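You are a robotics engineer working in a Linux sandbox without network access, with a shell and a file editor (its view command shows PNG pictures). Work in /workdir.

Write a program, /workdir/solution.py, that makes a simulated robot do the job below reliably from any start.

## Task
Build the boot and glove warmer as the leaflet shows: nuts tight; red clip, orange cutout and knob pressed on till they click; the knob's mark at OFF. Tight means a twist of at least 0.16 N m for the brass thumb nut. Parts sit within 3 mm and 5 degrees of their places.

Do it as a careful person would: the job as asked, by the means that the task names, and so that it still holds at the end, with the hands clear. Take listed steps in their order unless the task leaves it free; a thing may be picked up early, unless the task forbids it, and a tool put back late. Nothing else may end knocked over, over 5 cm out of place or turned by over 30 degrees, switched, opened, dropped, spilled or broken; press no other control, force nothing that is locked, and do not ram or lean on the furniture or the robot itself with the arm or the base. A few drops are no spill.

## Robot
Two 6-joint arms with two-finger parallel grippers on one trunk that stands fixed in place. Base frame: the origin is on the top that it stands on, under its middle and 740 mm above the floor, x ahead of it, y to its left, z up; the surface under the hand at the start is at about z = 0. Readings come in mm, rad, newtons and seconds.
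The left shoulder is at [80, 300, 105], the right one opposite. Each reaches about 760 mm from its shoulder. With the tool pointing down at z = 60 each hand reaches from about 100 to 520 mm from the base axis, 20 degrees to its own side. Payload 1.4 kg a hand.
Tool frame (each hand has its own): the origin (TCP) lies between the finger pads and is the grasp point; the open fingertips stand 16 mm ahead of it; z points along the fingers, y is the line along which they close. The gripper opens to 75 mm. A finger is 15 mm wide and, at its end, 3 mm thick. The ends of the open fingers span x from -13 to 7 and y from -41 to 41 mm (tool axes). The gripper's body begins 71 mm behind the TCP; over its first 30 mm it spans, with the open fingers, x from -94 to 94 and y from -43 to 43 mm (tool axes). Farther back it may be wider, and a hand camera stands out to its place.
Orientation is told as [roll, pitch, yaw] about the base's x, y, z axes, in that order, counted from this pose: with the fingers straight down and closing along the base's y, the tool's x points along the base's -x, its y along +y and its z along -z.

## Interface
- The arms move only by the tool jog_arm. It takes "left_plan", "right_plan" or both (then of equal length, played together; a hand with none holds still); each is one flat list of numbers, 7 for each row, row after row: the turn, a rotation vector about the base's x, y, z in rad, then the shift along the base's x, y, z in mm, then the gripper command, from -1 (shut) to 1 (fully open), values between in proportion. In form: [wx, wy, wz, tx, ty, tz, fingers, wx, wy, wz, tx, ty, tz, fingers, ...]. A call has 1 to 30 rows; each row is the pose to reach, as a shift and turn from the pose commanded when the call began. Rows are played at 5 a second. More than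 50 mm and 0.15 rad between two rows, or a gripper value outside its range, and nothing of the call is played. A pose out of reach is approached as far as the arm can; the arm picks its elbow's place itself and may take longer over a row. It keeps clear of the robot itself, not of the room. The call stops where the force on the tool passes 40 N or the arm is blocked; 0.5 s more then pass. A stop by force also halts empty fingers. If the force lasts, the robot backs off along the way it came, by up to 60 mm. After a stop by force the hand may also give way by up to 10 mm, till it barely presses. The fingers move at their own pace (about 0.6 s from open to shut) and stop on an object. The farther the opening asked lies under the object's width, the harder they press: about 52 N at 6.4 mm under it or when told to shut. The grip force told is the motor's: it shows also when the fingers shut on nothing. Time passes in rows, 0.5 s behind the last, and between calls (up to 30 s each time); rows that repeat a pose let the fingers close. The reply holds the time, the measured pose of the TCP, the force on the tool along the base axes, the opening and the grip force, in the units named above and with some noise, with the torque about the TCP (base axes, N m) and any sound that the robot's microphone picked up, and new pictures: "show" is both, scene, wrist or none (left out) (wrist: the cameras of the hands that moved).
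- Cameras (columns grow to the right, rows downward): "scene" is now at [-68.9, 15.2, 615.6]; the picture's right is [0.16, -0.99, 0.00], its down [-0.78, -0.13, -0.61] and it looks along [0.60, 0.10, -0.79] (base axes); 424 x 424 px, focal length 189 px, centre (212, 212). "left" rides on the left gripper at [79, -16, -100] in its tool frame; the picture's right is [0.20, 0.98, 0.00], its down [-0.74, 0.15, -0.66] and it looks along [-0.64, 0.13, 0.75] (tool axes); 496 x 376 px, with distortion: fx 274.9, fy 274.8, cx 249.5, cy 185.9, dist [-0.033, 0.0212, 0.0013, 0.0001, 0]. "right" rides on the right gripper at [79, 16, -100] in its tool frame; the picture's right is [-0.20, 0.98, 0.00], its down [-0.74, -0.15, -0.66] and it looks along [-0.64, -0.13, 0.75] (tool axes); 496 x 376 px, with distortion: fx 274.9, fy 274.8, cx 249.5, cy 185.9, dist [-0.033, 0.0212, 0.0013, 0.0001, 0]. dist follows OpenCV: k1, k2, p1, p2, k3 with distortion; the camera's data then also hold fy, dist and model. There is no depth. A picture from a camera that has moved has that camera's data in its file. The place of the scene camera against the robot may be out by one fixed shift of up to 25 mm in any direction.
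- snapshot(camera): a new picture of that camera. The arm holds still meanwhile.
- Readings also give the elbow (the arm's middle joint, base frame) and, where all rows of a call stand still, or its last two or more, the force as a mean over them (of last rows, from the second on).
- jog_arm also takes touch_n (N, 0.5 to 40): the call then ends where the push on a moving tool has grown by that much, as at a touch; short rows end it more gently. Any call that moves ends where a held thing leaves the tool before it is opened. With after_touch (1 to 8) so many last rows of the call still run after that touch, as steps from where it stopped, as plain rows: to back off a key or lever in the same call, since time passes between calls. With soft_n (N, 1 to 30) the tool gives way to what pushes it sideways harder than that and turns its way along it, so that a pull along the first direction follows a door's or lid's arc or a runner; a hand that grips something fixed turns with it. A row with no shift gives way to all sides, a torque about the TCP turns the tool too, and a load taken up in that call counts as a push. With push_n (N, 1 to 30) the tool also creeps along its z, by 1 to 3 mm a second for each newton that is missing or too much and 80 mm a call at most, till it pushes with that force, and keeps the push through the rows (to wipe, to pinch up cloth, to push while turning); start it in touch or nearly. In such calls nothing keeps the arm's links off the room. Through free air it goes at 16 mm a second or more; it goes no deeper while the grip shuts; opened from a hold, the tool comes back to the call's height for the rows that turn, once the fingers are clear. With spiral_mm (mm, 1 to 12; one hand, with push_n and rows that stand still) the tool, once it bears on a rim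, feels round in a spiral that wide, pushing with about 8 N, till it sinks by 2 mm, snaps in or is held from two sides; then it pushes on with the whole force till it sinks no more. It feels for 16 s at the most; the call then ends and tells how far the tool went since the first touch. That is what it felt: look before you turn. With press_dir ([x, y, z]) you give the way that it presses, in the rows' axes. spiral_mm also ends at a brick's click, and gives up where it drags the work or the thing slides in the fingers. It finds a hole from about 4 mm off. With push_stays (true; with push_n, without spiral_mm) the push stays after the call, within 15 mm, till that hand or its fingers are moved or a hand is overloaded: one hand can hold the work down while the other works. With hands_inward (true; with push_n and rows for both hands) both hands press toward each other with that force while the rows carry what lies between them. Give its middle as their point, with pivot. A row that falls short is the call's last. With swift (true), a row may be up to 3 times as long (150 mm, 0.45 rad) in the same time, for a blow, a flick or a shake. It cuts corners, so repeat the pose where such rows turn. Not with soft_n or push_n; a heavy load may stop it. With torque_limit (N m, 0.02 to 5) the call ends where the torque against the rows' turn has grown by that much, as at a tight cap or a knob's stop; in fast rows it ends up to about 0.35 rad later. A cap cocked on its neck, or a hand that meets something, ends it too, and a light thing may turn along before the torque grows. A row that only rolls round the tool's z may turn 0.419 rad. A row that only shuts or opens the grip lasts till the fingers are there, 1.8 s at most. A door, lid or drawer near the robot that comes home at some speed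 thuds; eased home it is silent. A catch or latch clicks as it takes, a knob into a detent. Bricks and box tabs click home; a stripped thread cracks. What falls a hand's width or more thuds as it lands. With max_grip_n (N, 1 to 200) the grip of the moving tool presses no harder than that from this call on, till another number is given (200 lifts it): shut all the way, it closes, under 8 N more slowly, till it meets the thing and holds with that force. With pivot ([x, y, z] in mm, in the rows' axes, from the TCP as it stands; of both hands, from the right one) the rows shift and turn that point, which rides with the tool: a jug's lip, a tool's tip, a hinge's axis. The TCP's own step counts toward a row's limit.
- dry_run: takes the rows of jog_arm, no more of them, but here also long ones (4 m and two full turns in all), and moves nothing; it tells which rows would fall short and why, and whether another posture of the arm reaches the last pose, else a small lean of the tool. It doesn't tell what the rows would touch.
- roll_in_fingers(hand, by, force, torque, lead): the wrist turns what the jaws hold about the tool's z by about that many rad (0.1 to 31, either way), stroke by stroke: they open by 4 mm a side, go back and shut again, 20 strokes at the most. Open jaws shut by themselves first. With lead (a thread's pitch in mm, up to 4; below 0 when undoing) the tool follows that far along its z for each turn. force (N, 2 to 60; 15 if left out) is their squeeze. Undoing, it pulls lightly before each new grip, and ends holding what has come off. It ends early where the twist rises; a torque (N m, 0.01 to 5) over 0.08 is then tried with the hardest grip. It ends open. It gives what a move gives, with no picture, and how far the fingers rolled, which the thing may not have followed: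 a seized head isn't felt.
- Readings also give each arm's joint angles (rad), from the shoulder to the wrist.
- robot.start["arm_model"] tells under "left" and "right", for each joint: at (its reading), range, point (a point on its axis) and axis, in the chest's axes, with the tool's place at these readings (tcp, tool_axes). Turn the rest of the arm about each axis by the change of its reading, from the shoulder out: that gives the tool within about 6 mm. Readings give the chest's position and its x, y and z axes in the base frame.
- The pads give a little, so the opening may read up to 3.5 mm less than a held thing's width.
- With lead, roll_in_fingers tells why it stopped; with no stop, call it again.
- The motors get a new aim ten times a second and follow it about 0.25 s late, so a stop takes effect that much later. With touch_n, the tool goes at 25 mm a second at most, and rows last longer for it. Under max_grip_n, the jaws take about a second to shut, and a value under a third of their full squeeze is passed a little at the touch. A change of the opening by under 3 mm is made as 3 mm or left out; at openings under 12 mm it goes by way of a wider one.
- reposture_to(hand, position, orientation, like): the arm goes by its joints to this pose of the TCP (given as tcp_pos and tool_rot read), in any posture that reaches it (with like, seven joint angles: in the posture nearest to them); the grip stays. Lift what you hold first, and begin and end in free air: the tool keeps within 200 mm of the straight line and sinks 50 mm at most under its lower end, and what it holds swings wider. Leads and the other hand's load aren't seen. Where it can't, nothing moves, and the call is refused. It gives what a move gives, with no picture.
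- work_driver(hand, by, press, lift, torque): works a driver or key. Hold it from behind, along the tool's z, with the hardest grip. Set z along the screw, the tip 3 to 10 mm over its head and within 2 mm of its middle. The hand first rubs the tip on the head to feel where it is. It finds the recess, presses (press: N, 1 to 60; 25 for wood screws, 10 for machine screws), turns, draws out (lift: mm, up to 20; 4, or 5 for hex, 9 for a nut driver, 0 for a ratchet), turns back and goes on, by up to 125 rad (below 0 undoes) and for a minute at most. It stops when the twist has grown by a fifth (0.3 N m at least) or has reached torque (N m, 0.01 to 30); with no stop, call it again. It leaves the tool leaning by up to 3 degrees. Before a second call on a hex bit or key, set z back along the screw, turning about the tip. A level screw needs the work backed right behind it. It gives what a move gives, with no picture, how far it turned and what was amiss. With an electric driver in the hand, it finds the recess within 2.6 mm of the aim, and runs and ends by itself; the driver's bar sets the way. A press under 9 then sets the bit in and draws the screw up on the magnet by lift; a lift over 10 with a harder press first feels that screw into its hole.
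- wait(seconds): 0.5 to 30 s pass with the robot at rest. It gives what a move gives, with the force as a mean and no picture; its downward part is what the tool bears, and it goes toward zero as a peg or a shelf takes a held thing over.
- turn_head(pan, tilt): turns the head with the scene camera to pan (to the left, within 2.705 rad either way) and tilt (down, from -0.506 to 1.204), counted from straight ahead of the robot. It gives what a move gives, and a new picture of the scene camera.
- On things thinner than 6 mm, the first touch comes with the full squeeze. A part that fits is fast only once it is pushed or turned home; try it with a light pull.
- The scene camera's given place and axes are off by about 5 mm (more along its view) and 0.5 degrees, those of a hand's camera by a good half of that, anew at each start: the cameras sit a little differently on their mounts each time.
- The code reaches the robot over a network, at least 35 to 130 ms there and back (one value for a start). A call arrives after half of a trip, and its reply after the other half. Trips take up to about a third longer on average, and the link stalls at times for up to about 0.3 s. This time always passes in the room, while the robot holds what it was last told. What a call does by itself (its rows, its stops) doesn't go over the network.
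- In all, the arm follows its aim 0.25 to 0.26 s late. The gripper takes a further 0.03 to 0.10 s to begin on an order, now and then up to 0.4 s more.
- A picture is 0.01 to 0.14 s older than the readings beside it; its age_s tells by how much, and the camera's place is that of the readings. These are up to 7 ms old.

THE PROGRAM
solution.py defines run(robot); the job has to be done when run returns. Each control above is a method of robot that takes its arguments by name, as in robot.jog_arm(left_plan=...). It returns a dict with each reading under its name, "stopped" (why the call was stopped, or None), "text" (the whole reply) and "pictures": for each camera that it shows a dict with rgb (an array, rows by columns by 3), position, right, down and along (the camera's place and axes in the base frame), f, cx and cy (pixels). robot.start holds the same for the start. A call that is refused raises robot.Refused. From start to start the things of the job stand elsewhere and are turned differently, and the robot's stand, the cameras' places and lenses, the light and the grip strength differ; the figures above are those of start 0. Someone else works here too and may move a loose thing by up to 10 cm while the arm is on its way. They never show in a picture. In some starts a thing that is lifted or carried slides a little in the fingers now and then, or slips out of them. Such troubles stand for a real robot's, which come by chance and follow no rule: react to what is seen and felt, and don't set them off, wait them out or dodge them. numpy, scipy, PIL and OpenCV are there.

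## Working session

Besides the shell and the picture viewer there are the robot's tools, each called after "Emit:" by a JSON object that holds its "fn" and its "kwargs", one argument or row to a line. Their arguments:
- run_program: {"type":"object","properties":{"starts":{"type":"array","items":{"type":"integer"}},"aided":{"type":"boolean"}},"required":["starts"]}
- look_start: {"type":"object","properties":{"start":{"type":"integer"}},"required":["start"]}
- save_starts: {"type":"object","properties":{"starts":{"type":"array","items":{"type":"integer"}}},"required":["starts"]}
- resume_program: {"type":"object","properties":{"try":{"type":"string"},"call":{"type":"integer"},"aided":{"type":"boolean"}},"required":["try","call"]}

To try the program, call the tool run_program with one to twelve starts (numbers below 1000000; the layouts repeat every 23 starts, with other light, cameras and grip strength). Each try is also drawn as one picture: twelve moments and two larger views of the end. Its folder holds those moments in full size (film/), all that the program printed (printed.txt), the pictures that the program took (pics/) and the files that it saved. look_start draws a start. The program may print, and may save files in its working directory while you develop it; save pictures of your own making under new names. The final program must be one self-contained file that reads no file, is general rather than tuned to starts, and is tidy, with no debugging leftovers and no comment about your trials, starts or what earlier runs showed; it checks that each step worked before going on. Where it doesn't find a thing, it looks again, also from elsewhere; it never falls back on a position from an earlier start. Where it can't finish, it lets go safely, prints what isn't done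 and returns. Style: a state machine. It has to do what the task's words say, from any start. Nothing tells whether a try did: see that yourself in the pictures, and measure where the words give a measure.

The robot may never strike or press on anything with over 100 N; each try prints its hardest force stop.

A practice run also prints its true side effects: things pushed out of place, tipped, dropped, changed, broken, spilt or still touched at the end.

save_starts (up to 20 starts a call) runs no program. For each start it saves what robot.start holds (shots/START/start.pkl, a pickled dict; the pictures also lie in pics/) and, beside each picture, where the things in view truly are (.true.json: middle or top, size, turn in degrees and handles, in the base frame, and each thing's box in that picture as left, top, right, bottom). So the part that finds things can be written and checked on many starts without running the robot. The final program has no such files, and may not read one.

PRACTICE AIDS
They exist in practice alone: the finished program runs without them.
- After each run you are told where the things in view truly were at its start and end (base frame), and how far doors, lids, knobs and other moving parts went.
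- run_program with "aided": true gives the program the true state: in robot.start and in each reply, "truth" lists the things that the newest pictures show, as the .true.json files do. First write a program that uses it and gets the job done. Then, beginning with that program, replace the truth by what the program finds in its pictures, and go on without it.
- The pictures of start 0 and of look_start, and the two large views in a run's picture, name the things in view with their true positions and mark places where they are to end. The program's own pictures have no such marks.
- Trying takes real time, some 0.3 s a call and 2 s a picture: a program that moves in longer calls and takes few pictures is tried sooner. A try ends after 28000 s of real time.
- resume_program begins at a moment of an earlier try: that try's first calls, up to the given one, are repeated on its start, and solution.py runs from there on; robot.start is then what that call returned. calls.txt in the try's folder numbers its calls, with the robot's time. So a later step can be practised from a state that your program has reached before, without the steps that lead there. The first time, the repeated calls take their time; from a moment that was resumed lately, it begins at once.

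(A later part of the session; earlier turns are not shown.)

```bash
cd /workdir && cat src/e_detect.py src/f_bench.py
```

```text
# ---------------------------------------------------------------- finding the board and the leaflet

def find_board(view):
    """The pose of the dark board on the pale table, in the base frame, from the head's picture; or None."""
    cell, corner, shape = 5.0, np.array([-200.0, -1000.0]), (220, 400)
    ground = np.dstack([*(np.indices(shape) * cell + corner[:, None, None]), np.full(shape, BOARD_TOP)])
    pixels = view.project(ground).astype(np.float32)
    red, green, blue = np.moveaxis(np.log(cv2.remap(view.rgb, pixels, None, cv2.INTER_LINEAR) + 4.0), -1, 0)
    near = (np.abs(ground[..., 0] - 250) < 250) & (np.abs(ground[..., 1]) < 400)
    table = near & (green > np.percentile(green[near], 45)) & (red - blue > np.percentile((red - blue)[near], 45))
    shade, redness, warmth = (m - np.median(m[table]) for m in (green, red - green, green - blue))
    wood = (np.abs(shade) < 0.3) & (np.abs(redness) < 0.07) & (np.abs(warmth) < 0.1)
    board = (shade < -0.35) & (shade > -1.4) & (redness > 0.1) & (warmth < 0.05)
    evidence = (board.astype(np.float32) - wood) * view.framed(pixels)
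    offsets = np.dstack(np.indices((201, 201)) - 100) * cell
    best = (0.2, None)
    for yaw in rad(np.arange(-60, 61, 2)):
        beyond = (np.abs(offsets @ about(Z, yaw)[:2, :2]) - BOARD.hi[:2]).max(-1)
        template = np.where(np.abs(beyond) < 50, -np.sign(beyond), 0).astype(np.float32)
        scores = cv2.filter2D(evidence, -1, template / np.abs(template).sum(), borderType=cv2.BORDER_CONSTANT)
        if scores.max() > best[0]:
            spot = corner + cell * np.array(np.unravel_index(scores.argmax(), shape))
            best = scores.max(), pose(np.r_[spot, 0], about(Z, yaw))
    return best[1]


def find_leaflet(views):
    def fitted(start):
        return fit_edges(views, [(SHEET, HERE)], start, certainty([0.1, 0.1, 3], [15, 15, 0.2]), [(BULK, HERE)],
                         (8, 4, 2))

    outline = carry(LEAFLET_PLACE @ LEANING, SHEET.rims[:, :3])
    views = sorted(views, key=lambda view: -view.shows(outline).sum())[:6]
    best = max((fitted(shifted(LEAFLET_PLACE @ LEANING, (x, y, 0))) for x in (-4, 10) for y in range(-70, 71, 14)),
               key=lambda fit: fit.support)
    return fitted(best.T).T @ inv(LEANING) if best.support > 0.4 else LEAFLET_PLACE


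# ---------------------------------------------------------------- finding the parts

UNKNOWN = COLOURS.index("any")


def on_table(points):
    return ((points[..., :2] > TABLE[0]) & (points[..., :2] < TABLE[1])).all(-1)


class Scene:
    """A view's pixels sorted by colour, and the depth and colour of what is known to stand in it."""

    def __init__(self, view, things):
        self.view, self.rays = view, view.rays(view.grid).astype(np.float32)
        self.depth = view.eye[2] / np.maximum(-self.rays[..., 2], 1e-3)
        self.backdrop = np.where(on_table(view.eye + self.rays * self.depth[..., None]), 0, UNKNOWN).astype(np.uint8)
        self.depth[~view.open_to_view] = 0
        for solid, T in things:
            self.add(solid, T)
        self.labels = self.sort_pixels()

    def add(self, solid, T):
        eye = carry(inv(T), [self.view.eye])[0]
        for piece in solid.bulk:
            corners = self.view.project(carry(T, list(itertools.product(*zip(piece.lo, piece.hi))))) / 2
            (left, top), (right, bottom) = np.maximum([corners.min(0) - 2, corners.max(0) + 3], 0).astype(int)
            window = np.s_[top:bottom, left:right]
            depth = piece.entry(eye, self.rays[window] @ axes(T) + 1e-9, -0.5)
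            nearer = depth < self.depth[window]
            self.depth[window][nearer] = depth[nearer]
            self.backdrop[window][nearer] = COLOURS.index(piece.colour)

    def sort_pixels(self):
        tones = np.log(cv2.GaussianBlur(self.view.rgb.astype(np.float32), (0, 0), 0.6) + 8) @ TONES
        ground = (self.backdrop < 2) & (self.depth > 0)
        casts = tones[::2, ::2][ground] - np.array([PAINTS["wood"][0], PAINTS["board"][0]])[self.backdrop[ground], :3]
        casts = casts[(np.abs(casts - WOOD_TONE) < [0.6, 0.12, 0.12]).all(1)]
        tones = np.moveaxis(tones - (np.median(casts, 0) if len(casts) > 150 else WOOD_TONE), -1, 0).astype(np.float32)
        misfits = [np.min([sum(np.log(spread) + 3 * np.log1p(((tone - mean) / spread) ** 2 / 5)
                               for tone, mean, spread in zip(tones, blob[:3], blob[3:])) for blob in blobs], 0)
                   for blobs in PAINTS.values()]
        return np.argmin(misfits, 0).astype(np.uint8)

    def sample(self, points):
        """For each point: the colour of its pixel, whether it is in plain view, and the colour of what lies behind."""
        pixels = self.view.project(points)
        column, row = np.moveaxis(np.clip(pixels + 0.5, 0, self.view.size - 1).astype(int), -1, 0)
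        seen = self.view.framed(pixels, 0) & (norm(points - self.view.eye) < self.depth[row // 2, column // 2] + 4)
        return self.labels[row, column], seen, self.backdrop[row // 2, column // 2]


def evidence(scenes, kind, T):
    """For each pose of a part: by how many pixels the scenes speak for it, and how many could."""
    points, normals, colours, areas = kind.solid.dots
    points, normals = carry(T, points), normals @ np.swapaxes(axes(T), -1, -2)
    total, possible = np.zeros((2, len(T)))
    for scene in scenes:
        sight = scene.view.eye - points
        pixels = np.einsum("hnk,hnk->hn", sight, normals) * areas * scene.view.focal[0] ** 2 / norm(sight) ** 3
        poses, dots = np.nonzero(pixels > 0)
        labels, seen, behind = scene.sample(points[poses, dots])
        worth = AGREEMENT[colours[dots], labels, behind]
        pixels = pixels[poses, dots] * (seen & np.isfinite(worth))
        total += np.bincount(poses, pixels * np.nan_to_num(worth), len(T))
        possible += np.bincount(poses, pixels, len(T))
    return total, possible


class Ground:
    """The heights of the tops on which a loose part may lie: those of the table and of some upright things."""

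    def __init__(self, things):
        self.heights = np.zeros(TABLE[1] - TABLE[0], np.uint8)
        for solid, T in things:
            for piece in solid.bulk:
                corners = carry(T, list(itertools.product(*zip(piece.lo, piece.hi))))
                (x0, y0), (x1, y1) = self.cells(np.array([corners.min(0), corners.max(0) + 1]))
                window, top = self.heights[x0:x1, y0:y1], corners[:, 2].mean() + (piece.hi - piece.lo)[2] / 2
                flat = np.moveaxis(np.mgrid[x0:x1, y0:y1], 0, -1) + TABLE[0] + 0.5
                covered = piece.distance(carry(inv(T), np.dstack([flat, np.full(window.shape, top - 0.5)]))) <= 0
                window[covered] = np.maximum(window[covered], round(top))

    def cells(self, points):
        return np.clip(points[..., :2] - TABLE[0], 0, np.array(self.heights.shape) - 1).astype(int)

    def under(self, points):
        return self.heights[tuple(np.moveaxis(self.cells(points), -1, 0))].astype(float)

    def laid(self, kind, rot, middle):
        """Poses in which a part, turned by rot, touches the ground with its middle over a point."""
        T = pose(middle * [1, 1, 0] - rot @ kind.middle, rot)
        points = carry(T, kind.solid.balls[:, :3])
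        return shifted(T, (self.under(points) - points[..., 2]).max(-1)[..., None] * Z)


def refine(views, kind, T, others, turns=(5, 5, 8), shifts=(3, 3, 1.5)):
    """Fits a part to the edges in the views, from a pose that is known to about so many degrees and mm."""
    to_middle = lever(kind.middle_of(T) - at(T))
    info = to_middle.T @ certainty(turns, shifts) @ to_middle
    return fit_edges(views, [(kind.solid, HERE)], T, info, others, (3, 2, 1.5))


def with_mark(views, T):
    """The knob's pose, turned about its axis to where the views show its red mark."""
    turns = T @ pose(rot=about(Z, rad(np.arange(0, 360, 3))))
    points = carry(turns, [(r, y, 19) for r in (5, 7, 9, 11) for y in (-0.7, 0.7)])
    redness = np.zeros(len(turns))
    for view in views:
        seen = view.shows(points[:, -1])
        if seen.mean() > 0.6 and (view.eye - points[0, 0]) @ axes(T)[:, 2] > 0:
            rgb = np.log(cv2.remap(view.rgb, view.project(points).astype(np.float32), None, cv2.INTER_LINEAR) + 8.0)
            tint = (rgb[..., 0] - rgb[..., 1]).mean(1)
            redness += (tint - np.median(tint)) * seen
    return turns[redness.argmax() if redness.max() > 0.1 else 0]


@dataclass(eq=False)
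class Guess:
    score: float
    kind: Kind
    T: np.ndarray
    rest: np.ndarray
    scenes: list
    judged: bool = False
    doubtful: bool = False
    retried: bool = False


class Finder:
    """Finds loose parts in views, by their colours and edges, among the things that are known to stand there."""

    def __init__(self, views, things, ground, rng):
        self.things, self.ground, self.rng = list(things), ground, rng
        self.scenes = [Scene(view, things) for view in views]

    def best_scenes(self, point):
        """The scenes that show a place best."""
        around = point + 18 * np.array([X, -X, Y, -Y, Z])
        worth = np.array([scene.sample(around)[1].mean() / norm(scene.view.eye - point) for scene in self.scenes])
        return [self.scenes[k] for k in np.argsort(-worth)[:5] if worth[k] > 0]

    def likely_spots(self, kinds, area):
        """For each kind, the spots within an area (two corners) over which its colour gathers."""
        cell = 5.0
        flat = np.dstack(np.meshgrid(*[np.arange(low, high, cell) for low, high in np.transpose(area)], indexing="ij"))
        points = np.stack([np.dstack([flat, self.ground.under(flat) + height]) for height in (4, 13, 30)])
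        votes = {kind.colour: np.zeros(points.shape[:3], np.float32) for kind in kinds}
        views = np.zeros(points.shape[:3])
        for scene in self.scenes:
            labels, seen, behind = scene.sample(points)
            views += seen
            for colour, tally in votes.items():
                tally += seen * np.nan_to_num(AGREEMENT[COLOURS.index(colour), labels, behind])
        spots = {}
        for kind in kinds:
            share = np.maximum(votes[kind.colour] / (views + 1), 0)[:1 if kind is DECK else 3].mean(0)
            share = cv2.GaussianBlur(share, (0, 0), np.median(kind.size) / cell / 4)
            peaks = np.argwhere((share == cv2.dilate(share, np.ones((7, 7)))) & (share > 0.04))
            peaks = peaks[np.argsort(-share[tuple(peaks.T)])][:14 if kind.colour in ("white", "black") else 6]
            spots[kind] = points[1][tuple(peaks.T)]
        return spots

    def guess(self, scenes, kind, rest, spot):
        """The pose near a spot in which a part that rests this way agrees best with the colours."""
        rng = self.rng
        turning = not (kind.round and abs(rest[2, 2]) > 0.9 and len(kind.alike) > 1)
        count = 160 if turning else 50
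        spread = np.ptp(kind.solid.corners @ rest.T, axis=0)[:2].max() / 4 + 3
        rot = about(Z, rng.uniform(0, 2 * np.pi, count)) @ rest
        middle = spot + rng.normal(0, spread, (count, 3))
        for shift, yaw, tilt in ((0.5, 16, 0), (0.3, 9, 0), (0.15, 5, 5), (0.1, 3, 5), (0.05, 2, 3), (0, 0, 0)):
            T = self.ground.laid(kind, rot, middle)
            scores = evidence(scenes, kind, T)[0]
            best = np.argsort(-scores)[:5]
            if scores[best[0]] < 0 and yaw < 10:
                break
            kept = np.r_[best, best[rng.integers(0, 5, count // 4) // 2], best[rng.integers(0, 5, count // 8)]]
            fresh = (np.arange(len(kept)) >= 5)[:, None]
            flips = about(Z, np.pi * (rng.random(len(kept)) < 0.25) * fresh[:, 0])
            rot = turn(rng.normal(0, rad([tilt, tilt, yaw]), (len(kept), 3)) * fresh) @ flips @ rot[kept]
            middle = middle[kept] + rng.normal(0, shift * spread + 0.5, (len(kept), 3)) * fresh
        return Guess(scores[best[0]], kind, T[best[0]], rest, scenes)

    def rested(self, views, kind, T):
        """Fits a part that lies on the ground: flat on a face if that fits as well as tilted."""
        free = refine(views, kind, T, self.things, (6, 6, 8), (3, 3, 2))
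        lowered = self.ground.laid(kind, axes(free.T), kind.middle_of(free.T))
        free = refine(views, kind, lowered, self.things, (2, 2, 4), (2, 2, 0.3))
        up = axes(free.T)[2]
        faces = np.array([Z, -Z, unit(up * [1, 1, 0])] if kind.round else [X, -X, Y, -Y, Z, -Z])
        face = axes(free.T) @ faces[np.argmax(faces @ up)]
        lowered = self.ground.laid(kind, aligning(face, Z) @ axes(free.T), kind.middle_of(free.T))
        flat = refine(views, kind, lowered, self.things, (0.02, 0.02, 4), (2, 2, 0.02))
        return flat if flat.support > free.support - 0.04 else free

    def judge(self, guess, fit=None):
        """Fits a guess to the edges and scores it anew; one that isn't plausible gets no score."""
        views, kind = [scene.view for scene in guess.scenes], guess.kind
        fit = fit or self.rested(views, kind, guess.T)
        (total,), (possible,) = evidence(guess.scenes, kind, fit.T[None])
        plausible = total > max((0.3 if fit.support < 0.65 else 0.05) * possible, 30) and fit.support > 0.35
        guess.score, guess.judged = total * (0.3 + fit.support) / 1.3 * plausible, True
        guess.T = with_mark(views, fit.T) if kind is KNOB else fit.T
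        guess.doubtful = fit.support < 0.62
        guess.fit = fit, total, possible  #DEV
        return guess

    def near(self, kind, T):
        """The pose of a part that is expected to have about this one, or None."""
        views = [scene.view for scene in self.scenes]
        poses = nudged(T @ pose(kind.middle), planar_moves(9, 1, [-8, -4, 0, 4, 8])) @ pose(-kind.middle)
        starts = [T, *best_starts(views[0], [(kind.solid, HERE)], T, poses, self.things, 2)]
        expected = [self.judge(Guess(0, kind, T, None, self.scenes),
                               refine(views, kind, start, self.things, (1, 1, 3), (2, 2, 0.5))) for start in starts]
        others = [self.judge(self.guess(self.scenes, kind, rest, kind.middle_of(T))) for rest in kind.rests]
        best = max(expected + others, key=lambda guess: guess.score * (1.3 if guess in expected else 1))
        dbg('  near', [f"{g.score:.0f}/{g.fit[0].support:.2f}/{g.fit[1] / (g.fit[2] + 1):.2f}" for g in expected + others], deg(gap(T, kind.likest(best.T, T))))  #DEV
        return kind.likest(best.T, T) if best.score > 0 else None

    def parts(self, wanted, area):
        """Looks within an area for the wanted numbers of each kind, the plainest first. Gives (kind, pose) pairs."""
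        guesses, found, wanted = [], [], Counter(wanted)
        for kind, spots in self.likely_spots(list(wanted), area).items():
            for spot in spots:
                scenes = self.best_scenes(spot)
                guesses += [self.guess(scenes, kind, rest, spot) for rest in kind.rests if scenes]
        while guesses:
            guess = max(guesses, key=lambda guess: guess.score * (0.93 if guess.rest is UPSIDE_DOWN else 1))
            if wanted[guess.kind] <= 0 or guess.score <= 0:
                guesses.remove(guess)
            elif not guess.judged:
                self.judge(guess)
            elif guess.doubtful and not guess.retried:
                middle = guess.kind.middle_of(guess.T)
                fresh = [self.guess(guess.scenes, kind, rest, middle) for kind in +wanted
                         if kind.colour == guess.kind.colour for rest in 2 * kind.rests]
                guesses += fresh
                for tried in (guess, *fresh):
                    tried.retried = True
            else:
                found.append((guess.kind, guess.T))
                wanted[guess.kind] -= 1
                self.things.append((guess.kind.solid, guess.T))
                for scene in self.scenes:
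                    scene.add(*self.things[-1])
                guesses = [self.beside(rival, guess) for rival in guesses if rival is not guess and wanted[rival.kind]]
        return found

    def beside(self, rival, found):
        """What is left of a guess once another part has been found."""
        middle = rival.kind.middle_of(rival.T)
        if norm(middle - found.kind.middle_of(found.T)) < 120 + found.kind.size.max() / 2:
            score = evidence(rival.scenes, rival.kind, rival.T[None])[0][0]
            if 0 < score < 0.7 * rival.score:
                moved = self.guess(rival.scenes, rival.kind, rival.rest, middle)
                rival.T, score = moved.T, moved.score
            inside = found.kind.solid.distance(carry(inv(found.T) @ rival.T, rival.kind.solid.dots[0])) < 0
            rival.score, rival.judged = score * (inside.mean() < 0.1), False
        return rival


# ---------------------------------------------------------------- the arms and the room they have

STIFFNESS = np.array([80, 80, 80, 10, 10, 10]) * 1000.0


class Arm:
    """An arm's readings, what it was last told, and its geometry in the board's frame."""

    def __init__(self, hand, reading):
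        self.hand, self.cal, self.q = hand, None, None
        self.drift, self.bias = np.zeros(6), np.zeros(6)
        self.read(reading)
        self.aim, self.adrift, self.asked = self.q, True, WIDEST
        self.part, self.hold, self.width, self.belief = None, None, 0.0, None
        picture = reading["pictures"][hand]
        self.mount = inv(forward(hand, self.q)) @ camera_of(picture)
        self.lens = View(picture, HERE, tool=inv(self.mount), opening=WIDEST)

    def read(self, reading):
        tool = Rotation.from_euler("xyz", reading[f"{self.hand}_tool_rot"]).as_matrix() @ DOWN
        q = inverse(self.hand, pose(reading[f"{self.hand}_tcp_pos"], tool))
        if self.q is not None:
            self.drift = np.clip(self.drift + (q - self.q) / 0.004, -1, 1)
        self.q, self.opening = q, reading[f"{self.hand}_gripper_width"]
        self.force, self.moment = (np.array(reading[f"{self.hand}_{name}"], float) for name in ("force", "moment"))

    @property
    def tool(self):
        return self.cal.tool(self.hand, self.q, self.drift)

    @property
    def root(self):
        return carry(self.cal.footing(self.hand), [base_of(self.hand)])[0]

    @property
    def emptied(self):
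        """Whether the part that the hand should hold is gone."""
        return self.part is not None and self.opening < self.width - 7

    @property
    def load(self):
        """The balls of the held part, in the tool's frame."""
        return None if self.part is None else riding(self.part.kind, self.hold)

    def tool_at(self, q):
        return self.cal.tool(self.hand, q)

    def joints(self, tool):
        """The readings at which the tool truly has these poses."""
        q = inverse(self.hand, inv(self.cal.footing(self.hand)) @ tool)
        return q - self.cal.bend(self.hand, q)

    def balls(self, q, opening, load=None):
        centres, radii = arm_balls(self.hand, q + self.cal.bend(self.hand, q), opening, load)
        return carry(self.cal.footing(self.hand), centres), radii

    def room(self, q, things, cap, opening=None):
        """How far the arm, with what it holds, keeps from things at these joint angles, up to cap."""
        return clearance(*self.balls(q, opening or self.opening, self.load), things, cap)

    def giving(self, q, force, point):
        """What to add to the joints' aim so that a point on the tool pushes with this force."""
        back = inv(self.cal.footing(self.hand))
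        rates = jacobian(self.hand, q + self.cal.bend(self.hand, q), carry(back, [point])[0])
        return (axes(back) @ force) @ rates[..., 3:, :] / STIFFNESS


def riding(kind, hold):
    """A part's balls in the frame in which it has the pose hold."""
    return np.c_[carry(hold, kind.solid.balls[:, :3]), kind.solid.balls[:, 3]]


def leeway(q):
    """How far joint angles are from the nearest end of a joint's range."""
    return np.minimum(q - JOINT_MIN, JOINT_MAX - q).min(-1)


def clearance(centres, radii, things, cap=30.0):
    """For each set of balls, its least distance from the table and the (solid, pose) pairs, up to cap."""
    least = np.minimum((centres[..., 2] - radii).min(-1), cap)
    lo, hi = (centres - radii[:, None]).min(1) - cap, (centres + radii[:, None]).max(1) + cap
    for solid, T in things:
        corners = carry(T, solid.corners)
        near = np.flatnonzero((lo < corners.max(0)).all(1) & (hi > corners.min(0)).all(1) & (least > 0))
        if len(near):
            local = carry(inv(T), centres[near])
            reach = radii + least[near, None]
            sets, balls = np.nonzero(np.maximum(solid.lo - local, local - solid.hi).max(-1) < reach)
            if len(sets):
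                np.minimum.at(least, near[sets], solid.distance(local[sets, balls]) - radii[balls])
    return least


@dataclass(eq=False)
class Part:
    """A part that has been found: its pose, and its step once it is fitted."""
    kind: Kind
    T: np.ndarray
    step: Step = None

    @property
    def middle(self):
        return self.kind.middle_of(self.T)


ROOM = Solid(Box((TABLE[1, 0] + 10, 900), (-1200, 1200), (0, 900)), Box((-900, 900), (720, 1200), (0, 900)),
             Box((-900, 900), (-760, -1200), (0, 900)))


class Bench:
    """What stands on the table, as far as it is known. Unseen is a box in which anything may stand, or None."""

    def __init__(self, cal, arms):
        self.cal, self.arms = cal, arms
        self.case, self.leaflet, self.parts, self.unseen = HERE, LEAFLET_PLACE, [], Solid(Box(*TABLE.T, (0, 160)))

    @property
    def fitted(self):
        return [part for part in self.parts if part.step]

    @property
    def loose(self):
        return [part for part in self.parts if not part.step and part not in [arm.part for arm in self.arms]]

    @property
    def missing(self):
        return KIT - Counter(part.kind for part in self.parts)

    def seat(self, step):
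        return self.case @ step.seat

    def move_case(self, T):
        """Notes that the case, and all that is fitted to it, has slid on the board."""
        T = pose(at(T) * [1, 1, 0], about(Z, heading(axes(T) @ X)))
        for part in self.fitted:
            part.T = T @ inv(self.case) @ part.T
        self.case = T

    def ground(self):
        return Ground([(BOARD, HERE), (CASE, self.case)] + [(part.kind.solid, part.T) for part in self.fitted])

    def standing(self, without=()):
        """The fixtures and the parts that no hand holds, as (solid, pose) pairs."""
        return [(CASE, self.case), (BOARD, HERE), (PEGS, HERE), (LEAFLET, self.leaflet)] + [
            (part.kind.solid, part.T) for part in self.fitted + self.loose if part not in without]

    def obstacles(self, arm=None, without=()):
        """All that is known to be in a hand's way; for a given arm also the other arm."""
        things = self.standing(without) + [(TRUNK, self.cal.base()), (ROOM, HERE)]
        for other in self.arms if arm else ():
            if other is not arm:
                things.append((Solid(Balls(*other.balls(other.q, other.opening, other.load))), HERE))
        return things


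# ---------------------------------------------------------------- routes through free air

JOINT_REACH = np.array([350, 380, 380, 230, 180, 110])


class Router:
    """Finds short ways in joint space that keep an arm, and what it holds, clear of things."""
    MARGIN = 16.0

    def __init__(self, arm, things, rng):
        self.arm, self.things, self.rng = arm, things, rng

    def room(self, q):
        return self.arm.room(q, self.things, self.MARGIN + 2)

    def route(self, start, goal):
        """The waypoints after start, or None. Near a tight start or goal the margin is eased."""
        ends = np.array([start, goal])
        tight = np.minimum(self.room(ends) - 0.5, self.MARGIN)

        def free(q):
            away = norm((q[:, None] - ends) * JOINT_REACH)
            return self.room(q) >= np.minimum((tight + 0.15 * np.maximum(away - 15, 0)).min(1), self.MARGIN)

        def linked(a, b):
            count = int(norm((b - a) * JOINT_REACH) / 12) + 2
            q = np.linspace(a, b, count)
            return free(q[count // 4::max(1, count // 4)]).all() and free(q).all()

        if linked(start, goal):
            return [goal]
        for count, spread in ((70, 0.6), (160, 1.0), (300, 1.6)):
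            shares = np.clip(self.rng.uniform(-0.4, 1.4, (4 * count, 1)), 0, 1)
            noise = self.rng.normal(0, [0.2, 0.4, 0.4, 0.4, 0.2, 0.3], (4 * count, 6)) - [0, 0.2, 0.1, 0.1, 0, 0]
            nodes = start + shares * (goal - start) + noise * spread * self.rng.uniform(0.15, 1, shares.shape)
            nodes = nodes[leeway(nodes) > 0.02]
            nodes = np.vstack([ends, nodes[free(nodes)][:count]])
            lengths = norm((nodes[:, None] - nodes) * JOINT_REACH) + 30
            known = set()
            for _ in range(4 * count):
                before = dijkstra(lengths, indices=1, return_predecessors=True)[1]
                if before[0] < 0:
                    break
                path = [0]
                while path[-1] != 1:
                    path.append(before[path[-1]])
                for a, b in zip(path, path[1:]):
                    if (a, b) not in known and not linked(nodes[a], nodes[b]):
                        lengths[a, b] = lengths[b, a] = 0
                        break
                    known.add((a, b))
                else:
                    return list(nodes[path[1:]])
        return None
```

```bash
cd /workdir && cat src/g_plan.py src/h_rig.py
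```

```text
# ---------------------------------------------------------------- choosing grasps and where to change them

BACK = 40.0
LIFT = 30.0
BARE = Ground([(BOARD, HERE)])


def backed(tool, distance):
    return tool @ pose((0, 0, -distance))


@dataclass(eq=False)
class Spot:
    """A pose for a part: where it lies, where it may be set down to be taken anew, or its seat."""
    T: np.ndarray
    step: Step = None
    toll: float = 0.0

    @property
    def lift(self):
        return self.step.depth + 20 if self.step else LIFT

    @property
    def back(self):
        return 0.75 * BACK if self.step else BACK

    def opening(self, width, spare):
        return min(WIDEST, width + (7 if self.step else spare))


@dataclass
class Plan:
    """The next transfer of a part: the tool's pose on the part, and the part's poses at its start and end."""
    cost: float
    part: Part
    arm: Arm
    grasp: np.ndarray
    width: float
    spare: float
    source: Spot
    target: Spot


class Planner:
    """Finds the cheapest chain of transfers that takes a part to its seat."""
    TRANSFER = 2.5

    def __init__(self, bench, part, setbacks=0, least=0.8, spare=13, without=()):
        """Least is the room that the hand needs, and spare how much wider than the part it opens.

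        After setbacks chance has a say, so that other grasps come up.
        """
        self.bench, self.part, self.kind, self.least, self.spare = bench, part, part.kind, least, spare
        self.grasps, self.widths, self.prices = self.kind.grasps
        self.prices = self.prices + np.random.default_rng(setbacks).random(len(self.prices)) * min(setbacks // 2, 3)
        self.things = bench.obstacles(without=[part, *without])
        self.holder = next((arm for arm in bench.arms if arm.part is part), None)
        if self.holder:
            self.grasps = np.concatenate([[self.kind.alike @ inv(self.holder.hold)], self.grasps])
            self.widths, self.prices = np.r_[self.holder.width, self.widths], np.r_[1.0, self.prices]
        self.spots, self.costs, self.checked, held = [], [], [], None
        if self.holder:
            held = np.full((2, *self.grasps.shape[:2]), np.inf, np.float32)
            held[bench.arms.index(self.holder), 0, 0] = 0
        self.add(Spot(part.T), held)

    def add(self, spot, costs=None):
        self.spots.append(spot)
        self.costs.append(np.array([self.reach(arm, spot) for arm in self.bench.arms]) if costs is None else costs)
        self.checked.append(np.full(self.costs[-1].shape, costs is not None))

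    def reach(self, arm, spot):
        """What each grasp costs at a spot as far as the joints go."""
        tools = spot.T @ self.grasps
        costs = np.full(tools.shape[:2], np.inf, np.float32)
        usable = (tools[..., 2, 2] < 0.1) & (tools[..., 2, 3] + 79 * tools[..., 2, 0] - 100 * tools[..., 2, 2] > 25)
        usable[usable] = leeway(inverse(arm.hand, inv(arm.cal.footing(arm.hand)) @ tools[usable])) > 0
        if usable.any():
            tools = tools[usable]
            q = arm.joints(np.array([tools, backed(tools, spot.back), shifted(tools, spot.lift * Z)]))
            room, slant = leeway(q).min(0), 1 + tools[:, 2, 2]
            cost = 1.5 * slant + 0.4 * np.abs(tools[:, 2, 1]) + 0.05 * np.abs(q[0, :, 4:]).sum(1)
            cost += (norm(at(tools)[:, :2] - arm.root[:2]) / 550) ** 4 + 0.3 * np.exp(-room / 0.06)
            if spot.step:
                giving = arm.giving(q[0], -spot.step.push * Z, at(spot.T))
                room = np.minimum(room, leeway(q[0] + giving) + 0.03)
                cost += 1.5 * slant + 4 * norm(giving[:, 3:])
            costs[usable] = np.where(room > 0.035, cost, np.inf)
        return costs

    def check(self, k, side, partner):
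        """Adds the cost of tight room to the most promising grasps of one arm at a spot."""
        spot, arm, costs = self.spots[k], self.bench.arms[side], self.costs[k][side]
        rank = np.where(self.checked[k][side], np.inf, costs + partner[:, None])
        best = np.argsort(rank, None)[:min(120, np.isfinite(rank).sum())]
        families, copies = np.unravel_index(best, rank.shape)
        for width in np.unique(self.widths[families]):
            which = families[self.widths[families] == width], copies[self.widths[families] == width]
            tools = spot.T @ self.grasps[which]
            room = np.full(len(tools), 12.0)
            for back, lift, spare in ((0, 0, 0), (0.3, 0, 0), (0.6, 0, 0), (1, 0, 2), (0, 0.5, 0), (0, 1, 2)):
                alive = room > self.least
                if alive.any():
                    q = arm.joints(shifted(backed(tools[alive], back * spot.back), lift * spot.lift * Z))
                    balls = arm.balls(q, spot.opening(width, self.spare))
                    room[alive] = np.minimum(room[alive], clearance(*balls, self.things, 12) - spare)
            costs[which] += np.where(room > self.least, 1.5 * np.exp(-room / 3), np.inf)
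            self.checked[k][side][which] = True

    def search(self, goals):
        """The first transfer of the cheapest chain from the first spot to one of the goals, or None."""
        def links(k):
            return (best + best[k] + self.prices).min((1, 2)) + self.TRANSFER + (tolls + tolls[k]) / 2

        best, tolls = np.array([costs.min(2) for costs in self.costs]), np.array([spot.toll for spot in self.spots])
        lengths = np.array([links(k) for k in range(len(best))])
        while True:
            total, after, _ = dijkstra(np.where(np.isfinite(lengths), lengths, 0), indices=goals, min_only=True,
                                       return_predecessors=True)
            if after[0] < 0:
                return None
            legs, k = [], 0
            while k not in goals:
                both = best[k] + best[after[k]] + self.prices
                legs.append((k, after[k], *np.unravel_index(both.argmin(), both.shape)))
                k = after[k]
            open_ends = [(k, other, side) for a, b, side, family in legs for k, other in ((a, b), (b, a))
                         if not self.checked[k][side, family, self.costs[k][side, family].argmin()]]
            if not open_ends:
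                break
            for k, other, side in open_ends:
                self.check(k, side, best[other, side] + self.prices)
                best[k] = self.costs[k].min(2)
                lengths[k] = lengths[:, k] = links(k)
        a, b, side, family = legs[0]
        ends = [Spot(self.spots[k].T @ self.kind.alike[self.costs[k][side, family].argmin()], self.spots[k].step)
                for k in (a, b)]
        return Plan(total[0], self.part, self.bench.arms[side], self.grasps[family, 0], self.widths[family], self.spare,
                    *ends)

    def free_places(self, count, away):
        """Flat, free places at least this far from the part: some that suit each arm and some that suit both."""
        radius = norm(self.kind.size[:2]) / 2 if self.kind.rests == (UPRIGHT,) else self.kind.size.max() / 2
        grid = np.array(list(itertools.product(range(-280, 281, 15), range(-525, 526, 15), [0.0])))
        ground = BARE.under(grid[:, None] + (radius + 8) * np.array([X, Y, -X, -Y, X + Y, -X - Y]))
        flat = (np.ptp(ground, axis=1) == 0) & on_table(grid + 100 * (X + Y)) & on_table(grid - 100 * (X + Y))
        grid = grid[flat & (norm((grid - self.part.middle)[:, :2]) >= away)]
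        grid[:, 2] = BARE.under(grid)
        others = [(solid, T) for solid, T in self.things if solid is not BOARD]
        room = np.min([solid.distance(carry(inv(T), grid + 12 * Z)) for solid, T in others], 0) - radius
        strain = np.array([np.abs(norm(grid[:, :2] - arm.root[:2]) - 270) / 150 for arm in self.bench.arms]) ** 2
        places = []
        for worth in (*strain, strain.max(0)):
            worth = np.where(room > 14, worth + 2 * np.exp(-room / 30) + norm(grid - self.part.middle) / 800, np.inf)
            for _ in range(count):
                if np.isfinite(worth.min(initial=np.inf)):
                    places.append(grid[worth.argmin()])
                    worth[norm(grid - places[-1]) < 60] = np.inf
        return places

    def add_stages(self, rests, count, away=0):
        for place, rest in itertools.product(self.free_places(count, away), rests):
            upright = abs(rest[2, 2]) > 0.9
            alike = len(self.kind.alike)
            yaws = [0] if upright and alike >= 24 else range(0, 180 if alike in (4, 48) else 360, 30)
            toll = (0 if upright else 1.5 if self.kind.round else 0.3) + norm(place - self.part.middle) / 1500
            for yaw in yaws:
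                self.add(Spot(BARE.laid(self.kind, about(Z, rad(yaw)) @ rest, place), toll=toll))

    def to_seat(self, step):
        """The next transfer on the way to a step's seat, or None."""
        self.add(Spot(self.bench.seat(step), step))
        plan = self.search([1])
        for rests, count, enough in (((UPRIGHT,), 2, 6), (self.kind.rests, 2, 16), (self.kind.rests[:2], 5, np.inf)):
            if plan is None or plan.cost > enough:
                self.add_stages(rests, count)
                plan = self.search([1])
        return plan

    def aside(self, away):
        """A transfer to a free place at least this far off, or None."""
        self.add_stages(self.kind.rests[:2], 3, away)
        return self.search(range(1, len(self.spots))) if len(self.spots) > 1 else None


# ---------------------------------------------------------------- driving the robot

class Setback(Exception):
    """Something didn't go as planned; the state machine looks again and decides anew."""


class Stop(Setback):
    """The robot ended a move early."""


SHAKE = np.array([0.7, 1, -1, 1, 1, 1])
FRICTION = np.array([5, 10, 10, 10, 9, 9]) * 1e-3


def shaking(amplitudes):
    """Offsets of the joints' aim that change sign from row to row and so break the joints' friction."""
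    return np.outer(amplitudes * (-1) ** np.arange(len(amplitudes)), SHAKE)


class Rig:
    """The robot's calls, in joint angles and in the board's frame."""

    def __init__(self, robot):
        self.robot, self.rng = robot, np.random.default_rng(0)
        self.arms = [Arm(hand, robot.start) for hand in HANDS]
        self.cal = self.bench = None
        self.heard = ""

    def anchor(self, board):
        """Sets up the board's frame from its rough pose in the base frame."""
        self.cal = Calibration({arm.hand: arm.mount for arm in self.arms}, board)
        self.bench = Bench(self.cal, self.arms)
        for arm in self.arms:
            arm.cal = self.cal

    @property
    def clicked(self):
        return "snap" in self.heard or "click" in self.heard

    def take(self, reply):
        for arm in self.arms:
            arm.read(reply)
        self.heard += reply["text"]
        return reply

    def jog(self, arm, rows, **options):
        """Plays rows of joint angles, with more rows put in where two lie too far apart."""
        rows = list(np.clip(rows, JOINT_MIN - 0.03, JOINT_MAX + 0.03))
        longest = np.array([0.148, 49.0]) * (3 if options.get("swift") else 1)
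        while rows:
            steps = gap(forward(arm.hand, arm.aim), forward(arm.hand, np.array(rows[:30])))
            count = np.argmax(np.r_[norm(steps[:, :3]) > 2.6, True][1:]) + 1
            strides = norm(np.diff(steps[:count], axis=0, prepend=np.zeros((1, 6))).reshape(-1, 2, 3))
            if (strides > longest).any():
                k = (strides > longest).any(1).argmax()
                rows.insert(k, (rows[k] + (rows[k - 1] if k else arm.aim)) / 2)
                continue
            plan = np.c_[steps[:count], np.full(count, 2 * arm.asked / WIDEST - 1)]
            reply = self.take(self.robot.jog_arm(**{f"{arm.hand}_plan": plan.ravel().tolist()}, **options))
            trace(arm, np.array(rows[:count]), options)  #DEV
            arm.aim, rows = rows[count - 1], rows[count:]
            if reply["stopped"] or "out of reach" in reply["text"]:
                dbg('STOP', remarks(reply), arm.aim, arm.q)  #DEV
                arm.aim, arm.adrift = arm.q, True
                raise Stop(f"the {arm.hand} arm was stopped: {reply['stopped'] or 'out of reach'}")

    def resync(self, arm):
        """Makes the commanded pose known again, which a stop or a call of the robot's own leaves in doubt."""
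        tool = forward(arm.hand, arm.aim)
        turned = Rotation.from_matrix(axes(tool) @ DOWN).as_euler("xyz")
        self.take(self.robot.reposture_to(hand=arm.hand, position=at(tool).tolist(), orientation=turned.tolist()))
        arm.adrift = False

    @staticmethod
    def paced(arm, path, pace):
        """Rows along a finely sampled path that start and end gently, about pace mm apart at the fastest."""
        steps = gap(forward(arm.hand, path[:-1]), forward(arm.hand, path[1:]))
        way = np.r_[0, np.cumsum(np.maximum(norm(steps[:, 3:]) / pace, norm(steps[:, :3]) / min(0.13, pace / 250)))]
        count = int(np.ceil(way[-1] + min(1.0, way[-1])))
        speeds = np.minimum(1, 0.5 + np.minimum(np.arange(count), np.arange(count)[::-1]))
        marks = way[-1] * np.cumsum(speeds) / max(speeds.sum(), 1e-9)
        return np.array([np.interp(marks, way, column) for column in path.T]).T if count else path[-1:]

    def travel(self, arm, goal, pace=42.0):
        """Goes through free air to these joint angles."""
        if arm.adrift:
            self.resync(arm)
        things, unseen = self.bench.obstacles(arm), [(self.bench.unseen, HERE)]
        if self.bench.unseen and arm.room(np.array([arm.aim, goal]), unseen, 1).min() > 0:
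            things += unseen
        route = Router(arm, things, self.rng).route(arm.aim, goal)
        if route is None:
            raise Setback(f"no free way for the {arm.hand} arm")
        legs = zip([arm.aim] + route, route)
        self.jog(arm, np.vstack([self.paced(arm, np.linspace(a, b, 30), pace) for a, b in legs] + [goal]))

    def rise(self, arm):
        """Lifts a hand from its start, high above all that may stand on the table."""
        start = forward(arm.hand, arm.aim)
        outward = unit((at(start) - base_of(arm.hand)) * [1, 1, 0])
        first = np.r_[np.cross(outward, Z) * rad(20), 85 * Z - 10 * outward]
        second = np.r_[np.cross(outward, Z) * rad(30), (235 - at(start)[2]) * Z - 70 * outward]
        path = nudged(start, np.vstack([np.linspace(0 * first, first, 12), np.linspace(first, second, 12)]))
        self.resync(arm)
        self.jog(arm, self.paced(arm, inverse(arm.hand, path), 30))

    def park(self, arm):
        rest = np.array([0.6 * SIDE[arm.hand], -0.6, 1.6, 1.4, 0, 0])
        if np.abs(arm.aim - rest).max() > 0.05:
            self.travel(arm, rest)

    def make_room(self, arm):
        """Parks the other arm."""
        self.park(self.arms[1 - self.arms.index(arm)])

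    def grip(self, arm, opening, force=200):
        if abs(opening - arm.asked) > 1:
            arm.asked = opening
            self.jog(arm, arm.aim[None], max_grip_n=force)

    def glide(self, arm, *tools, pace=14.0):
        """Goes straight from one pose of the tool to the next, as far as the joints allow."""
        tools = [arm.tool_at(arm.q), *tools]
        path = arm.joints(np.concatenate([nudged(a, np.linspace(0, 1, 20)[:, None] * gap(a, b))
                                          for a, b in zip(tools, tools[1:])]))
        reached = np.r_[leeway(path) > min(0, leeway(path[0]) - 0.005), False].argmin()
        self.follow(arm, self.paced(arm, path[:max(2, reached)], pace))

    def trim(self, arm, tool):
        """Makes up for what the joints have fallen short of a pose of the tool."""
        for _ in range(2):
            if norm(at(tool) - at(arm.tool)) > 1.2:
                miss, lag = arm.joints(tool) - arm.joints(arm.tool), arm.aim - arm.q
                turning = (miss * arm.drift < 0) & (np.abs(miss) > 0.002)
                lag = np.where(turning, arm.bias + 0.8 * FRICTION * np.sign(miss), lag)
                self.jog(arm, [arm.q + np.clip(miss + lag, -0.03, 0.03)] * 2)
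            dbg('  trim', deg(gap(arm.tool, tool)))  #DEV

    def follow(self, arm, rows, extra=0.0, **options):
        """Plays rows, aiming ahead by what friction holds each joint back."""
        if arm.adrift:
            self.resync(arm)
        rows = np.vstack([rows, rows[-1]])
        before = np.vstack([[arm.q] * 3, rows])[:len(rows)]
        self.jog(arm, rows + FRICTION * np.tanh((rows - before) / 0.004) + arm.bias + extra, **options)

    def settle(self, arm, tool):
        """Shakes the arm to rest at a nearby pose of the tool."""
        goal = arm.joints(tool)
        self.jog(arm, goal + arm.bias + shaking(np.r_[np.linspace(0.03, 0.005, 12), 0]))
        arm.drift = np.zeros(6)
        arm.bias = np.clip(arm.bias + 0.3 * (goal - arm.q), -0.02, 0.02)

    def look(self, arm, learn=True):
        """Takes a picture with a hand's camera and learns from the fixtures in it. Gives the view, truly placed."""
        picture = self.robot.snapshot(camera=arm.hand)["pictures"][arm.hand]
        tool = arm.tool
        view = View(picture, tool @ self.cal.mount(arm.hand), arm.hand, arm.q, arm.drift, tool, arm.opening)
        others = [(part.kind.solid, tool @ arm.hold if part is arm.part else part.T) for part in self.bench.parts]
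        view.sighting = fit = self.cal.sight(view, [(CASE, self.bench.case), (BOARD, HERE)], others)
        if fit.support > 0.5 and fit.count > (200 if self.cal.slack(view) > 4 else 40):
            if learn:
                self.cal.learn(view, fit)
            view.camera = fit.T if fit.count > 200 else self.cal.camera(arm.hand, arm.q, arm.drift)
        keep(view, self)  #DEV
        return view


# ---------------------------------------------------------------- choosing where to look from

def viewpoints(arm, rng, count):
    """Random joint angles at which the hand is well over the table and its camera looks down."""
    q = rng.uniform([-1.7, -0.9, 0.6, -0.6, -0.7, -1.95], [1.7, 1.0, 2.4, 1.48, 0.7, 1.95], (4 * count, 6))
    tool = forward(arm.hand, q)
    q = q[(tool[:, 2, 3] > 90) & (tool[:, 2, 3] < 380) & (tool[:, 2, 2] < -0.45)][:count]
    ahead = at(forward(arm.hand, q)) - base_of(arm.hand)
    return q[(ahead[:, 0] > 20) & (norm(ahead[:, :2]) > 130)]


def sight_quality(arm, q, points, blockers=()):
    """How well each point shows from each set of joint angles, from 0 to 1."""
    cameras = arm.cal.camera(arm.hand, q)
    local = carry(inv(cameras), points)
    pixels = arm.lens.project(local)
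    spots = np.clip(pixels, 0, arm.lens.size - 1).astype(int) // 2
    seen = arm.lens.framed(pixels, 12) & arm.lens.open_to_view[spots[..., 1], spots[..., 0]]
    sight = at(cameras)[:, None] - points + 1e-7
    for solid, T in blockers:
        rays, starts = sight[seen] @ axes(T), np.broadcast_to(carry(inv(T), points), sight.shape)[seen]
        seen[seen] = ~np.any([piece.entry(starts, rays, 1.0) < 1 for piece in solid.bulk], 0)
    distance = norm(sight)
    return seen * np.clip((750 - distance) / 400, 0, 1) * np.clip(sight[..., 2] / distance / 0.35 - 1, 0, 1)
```

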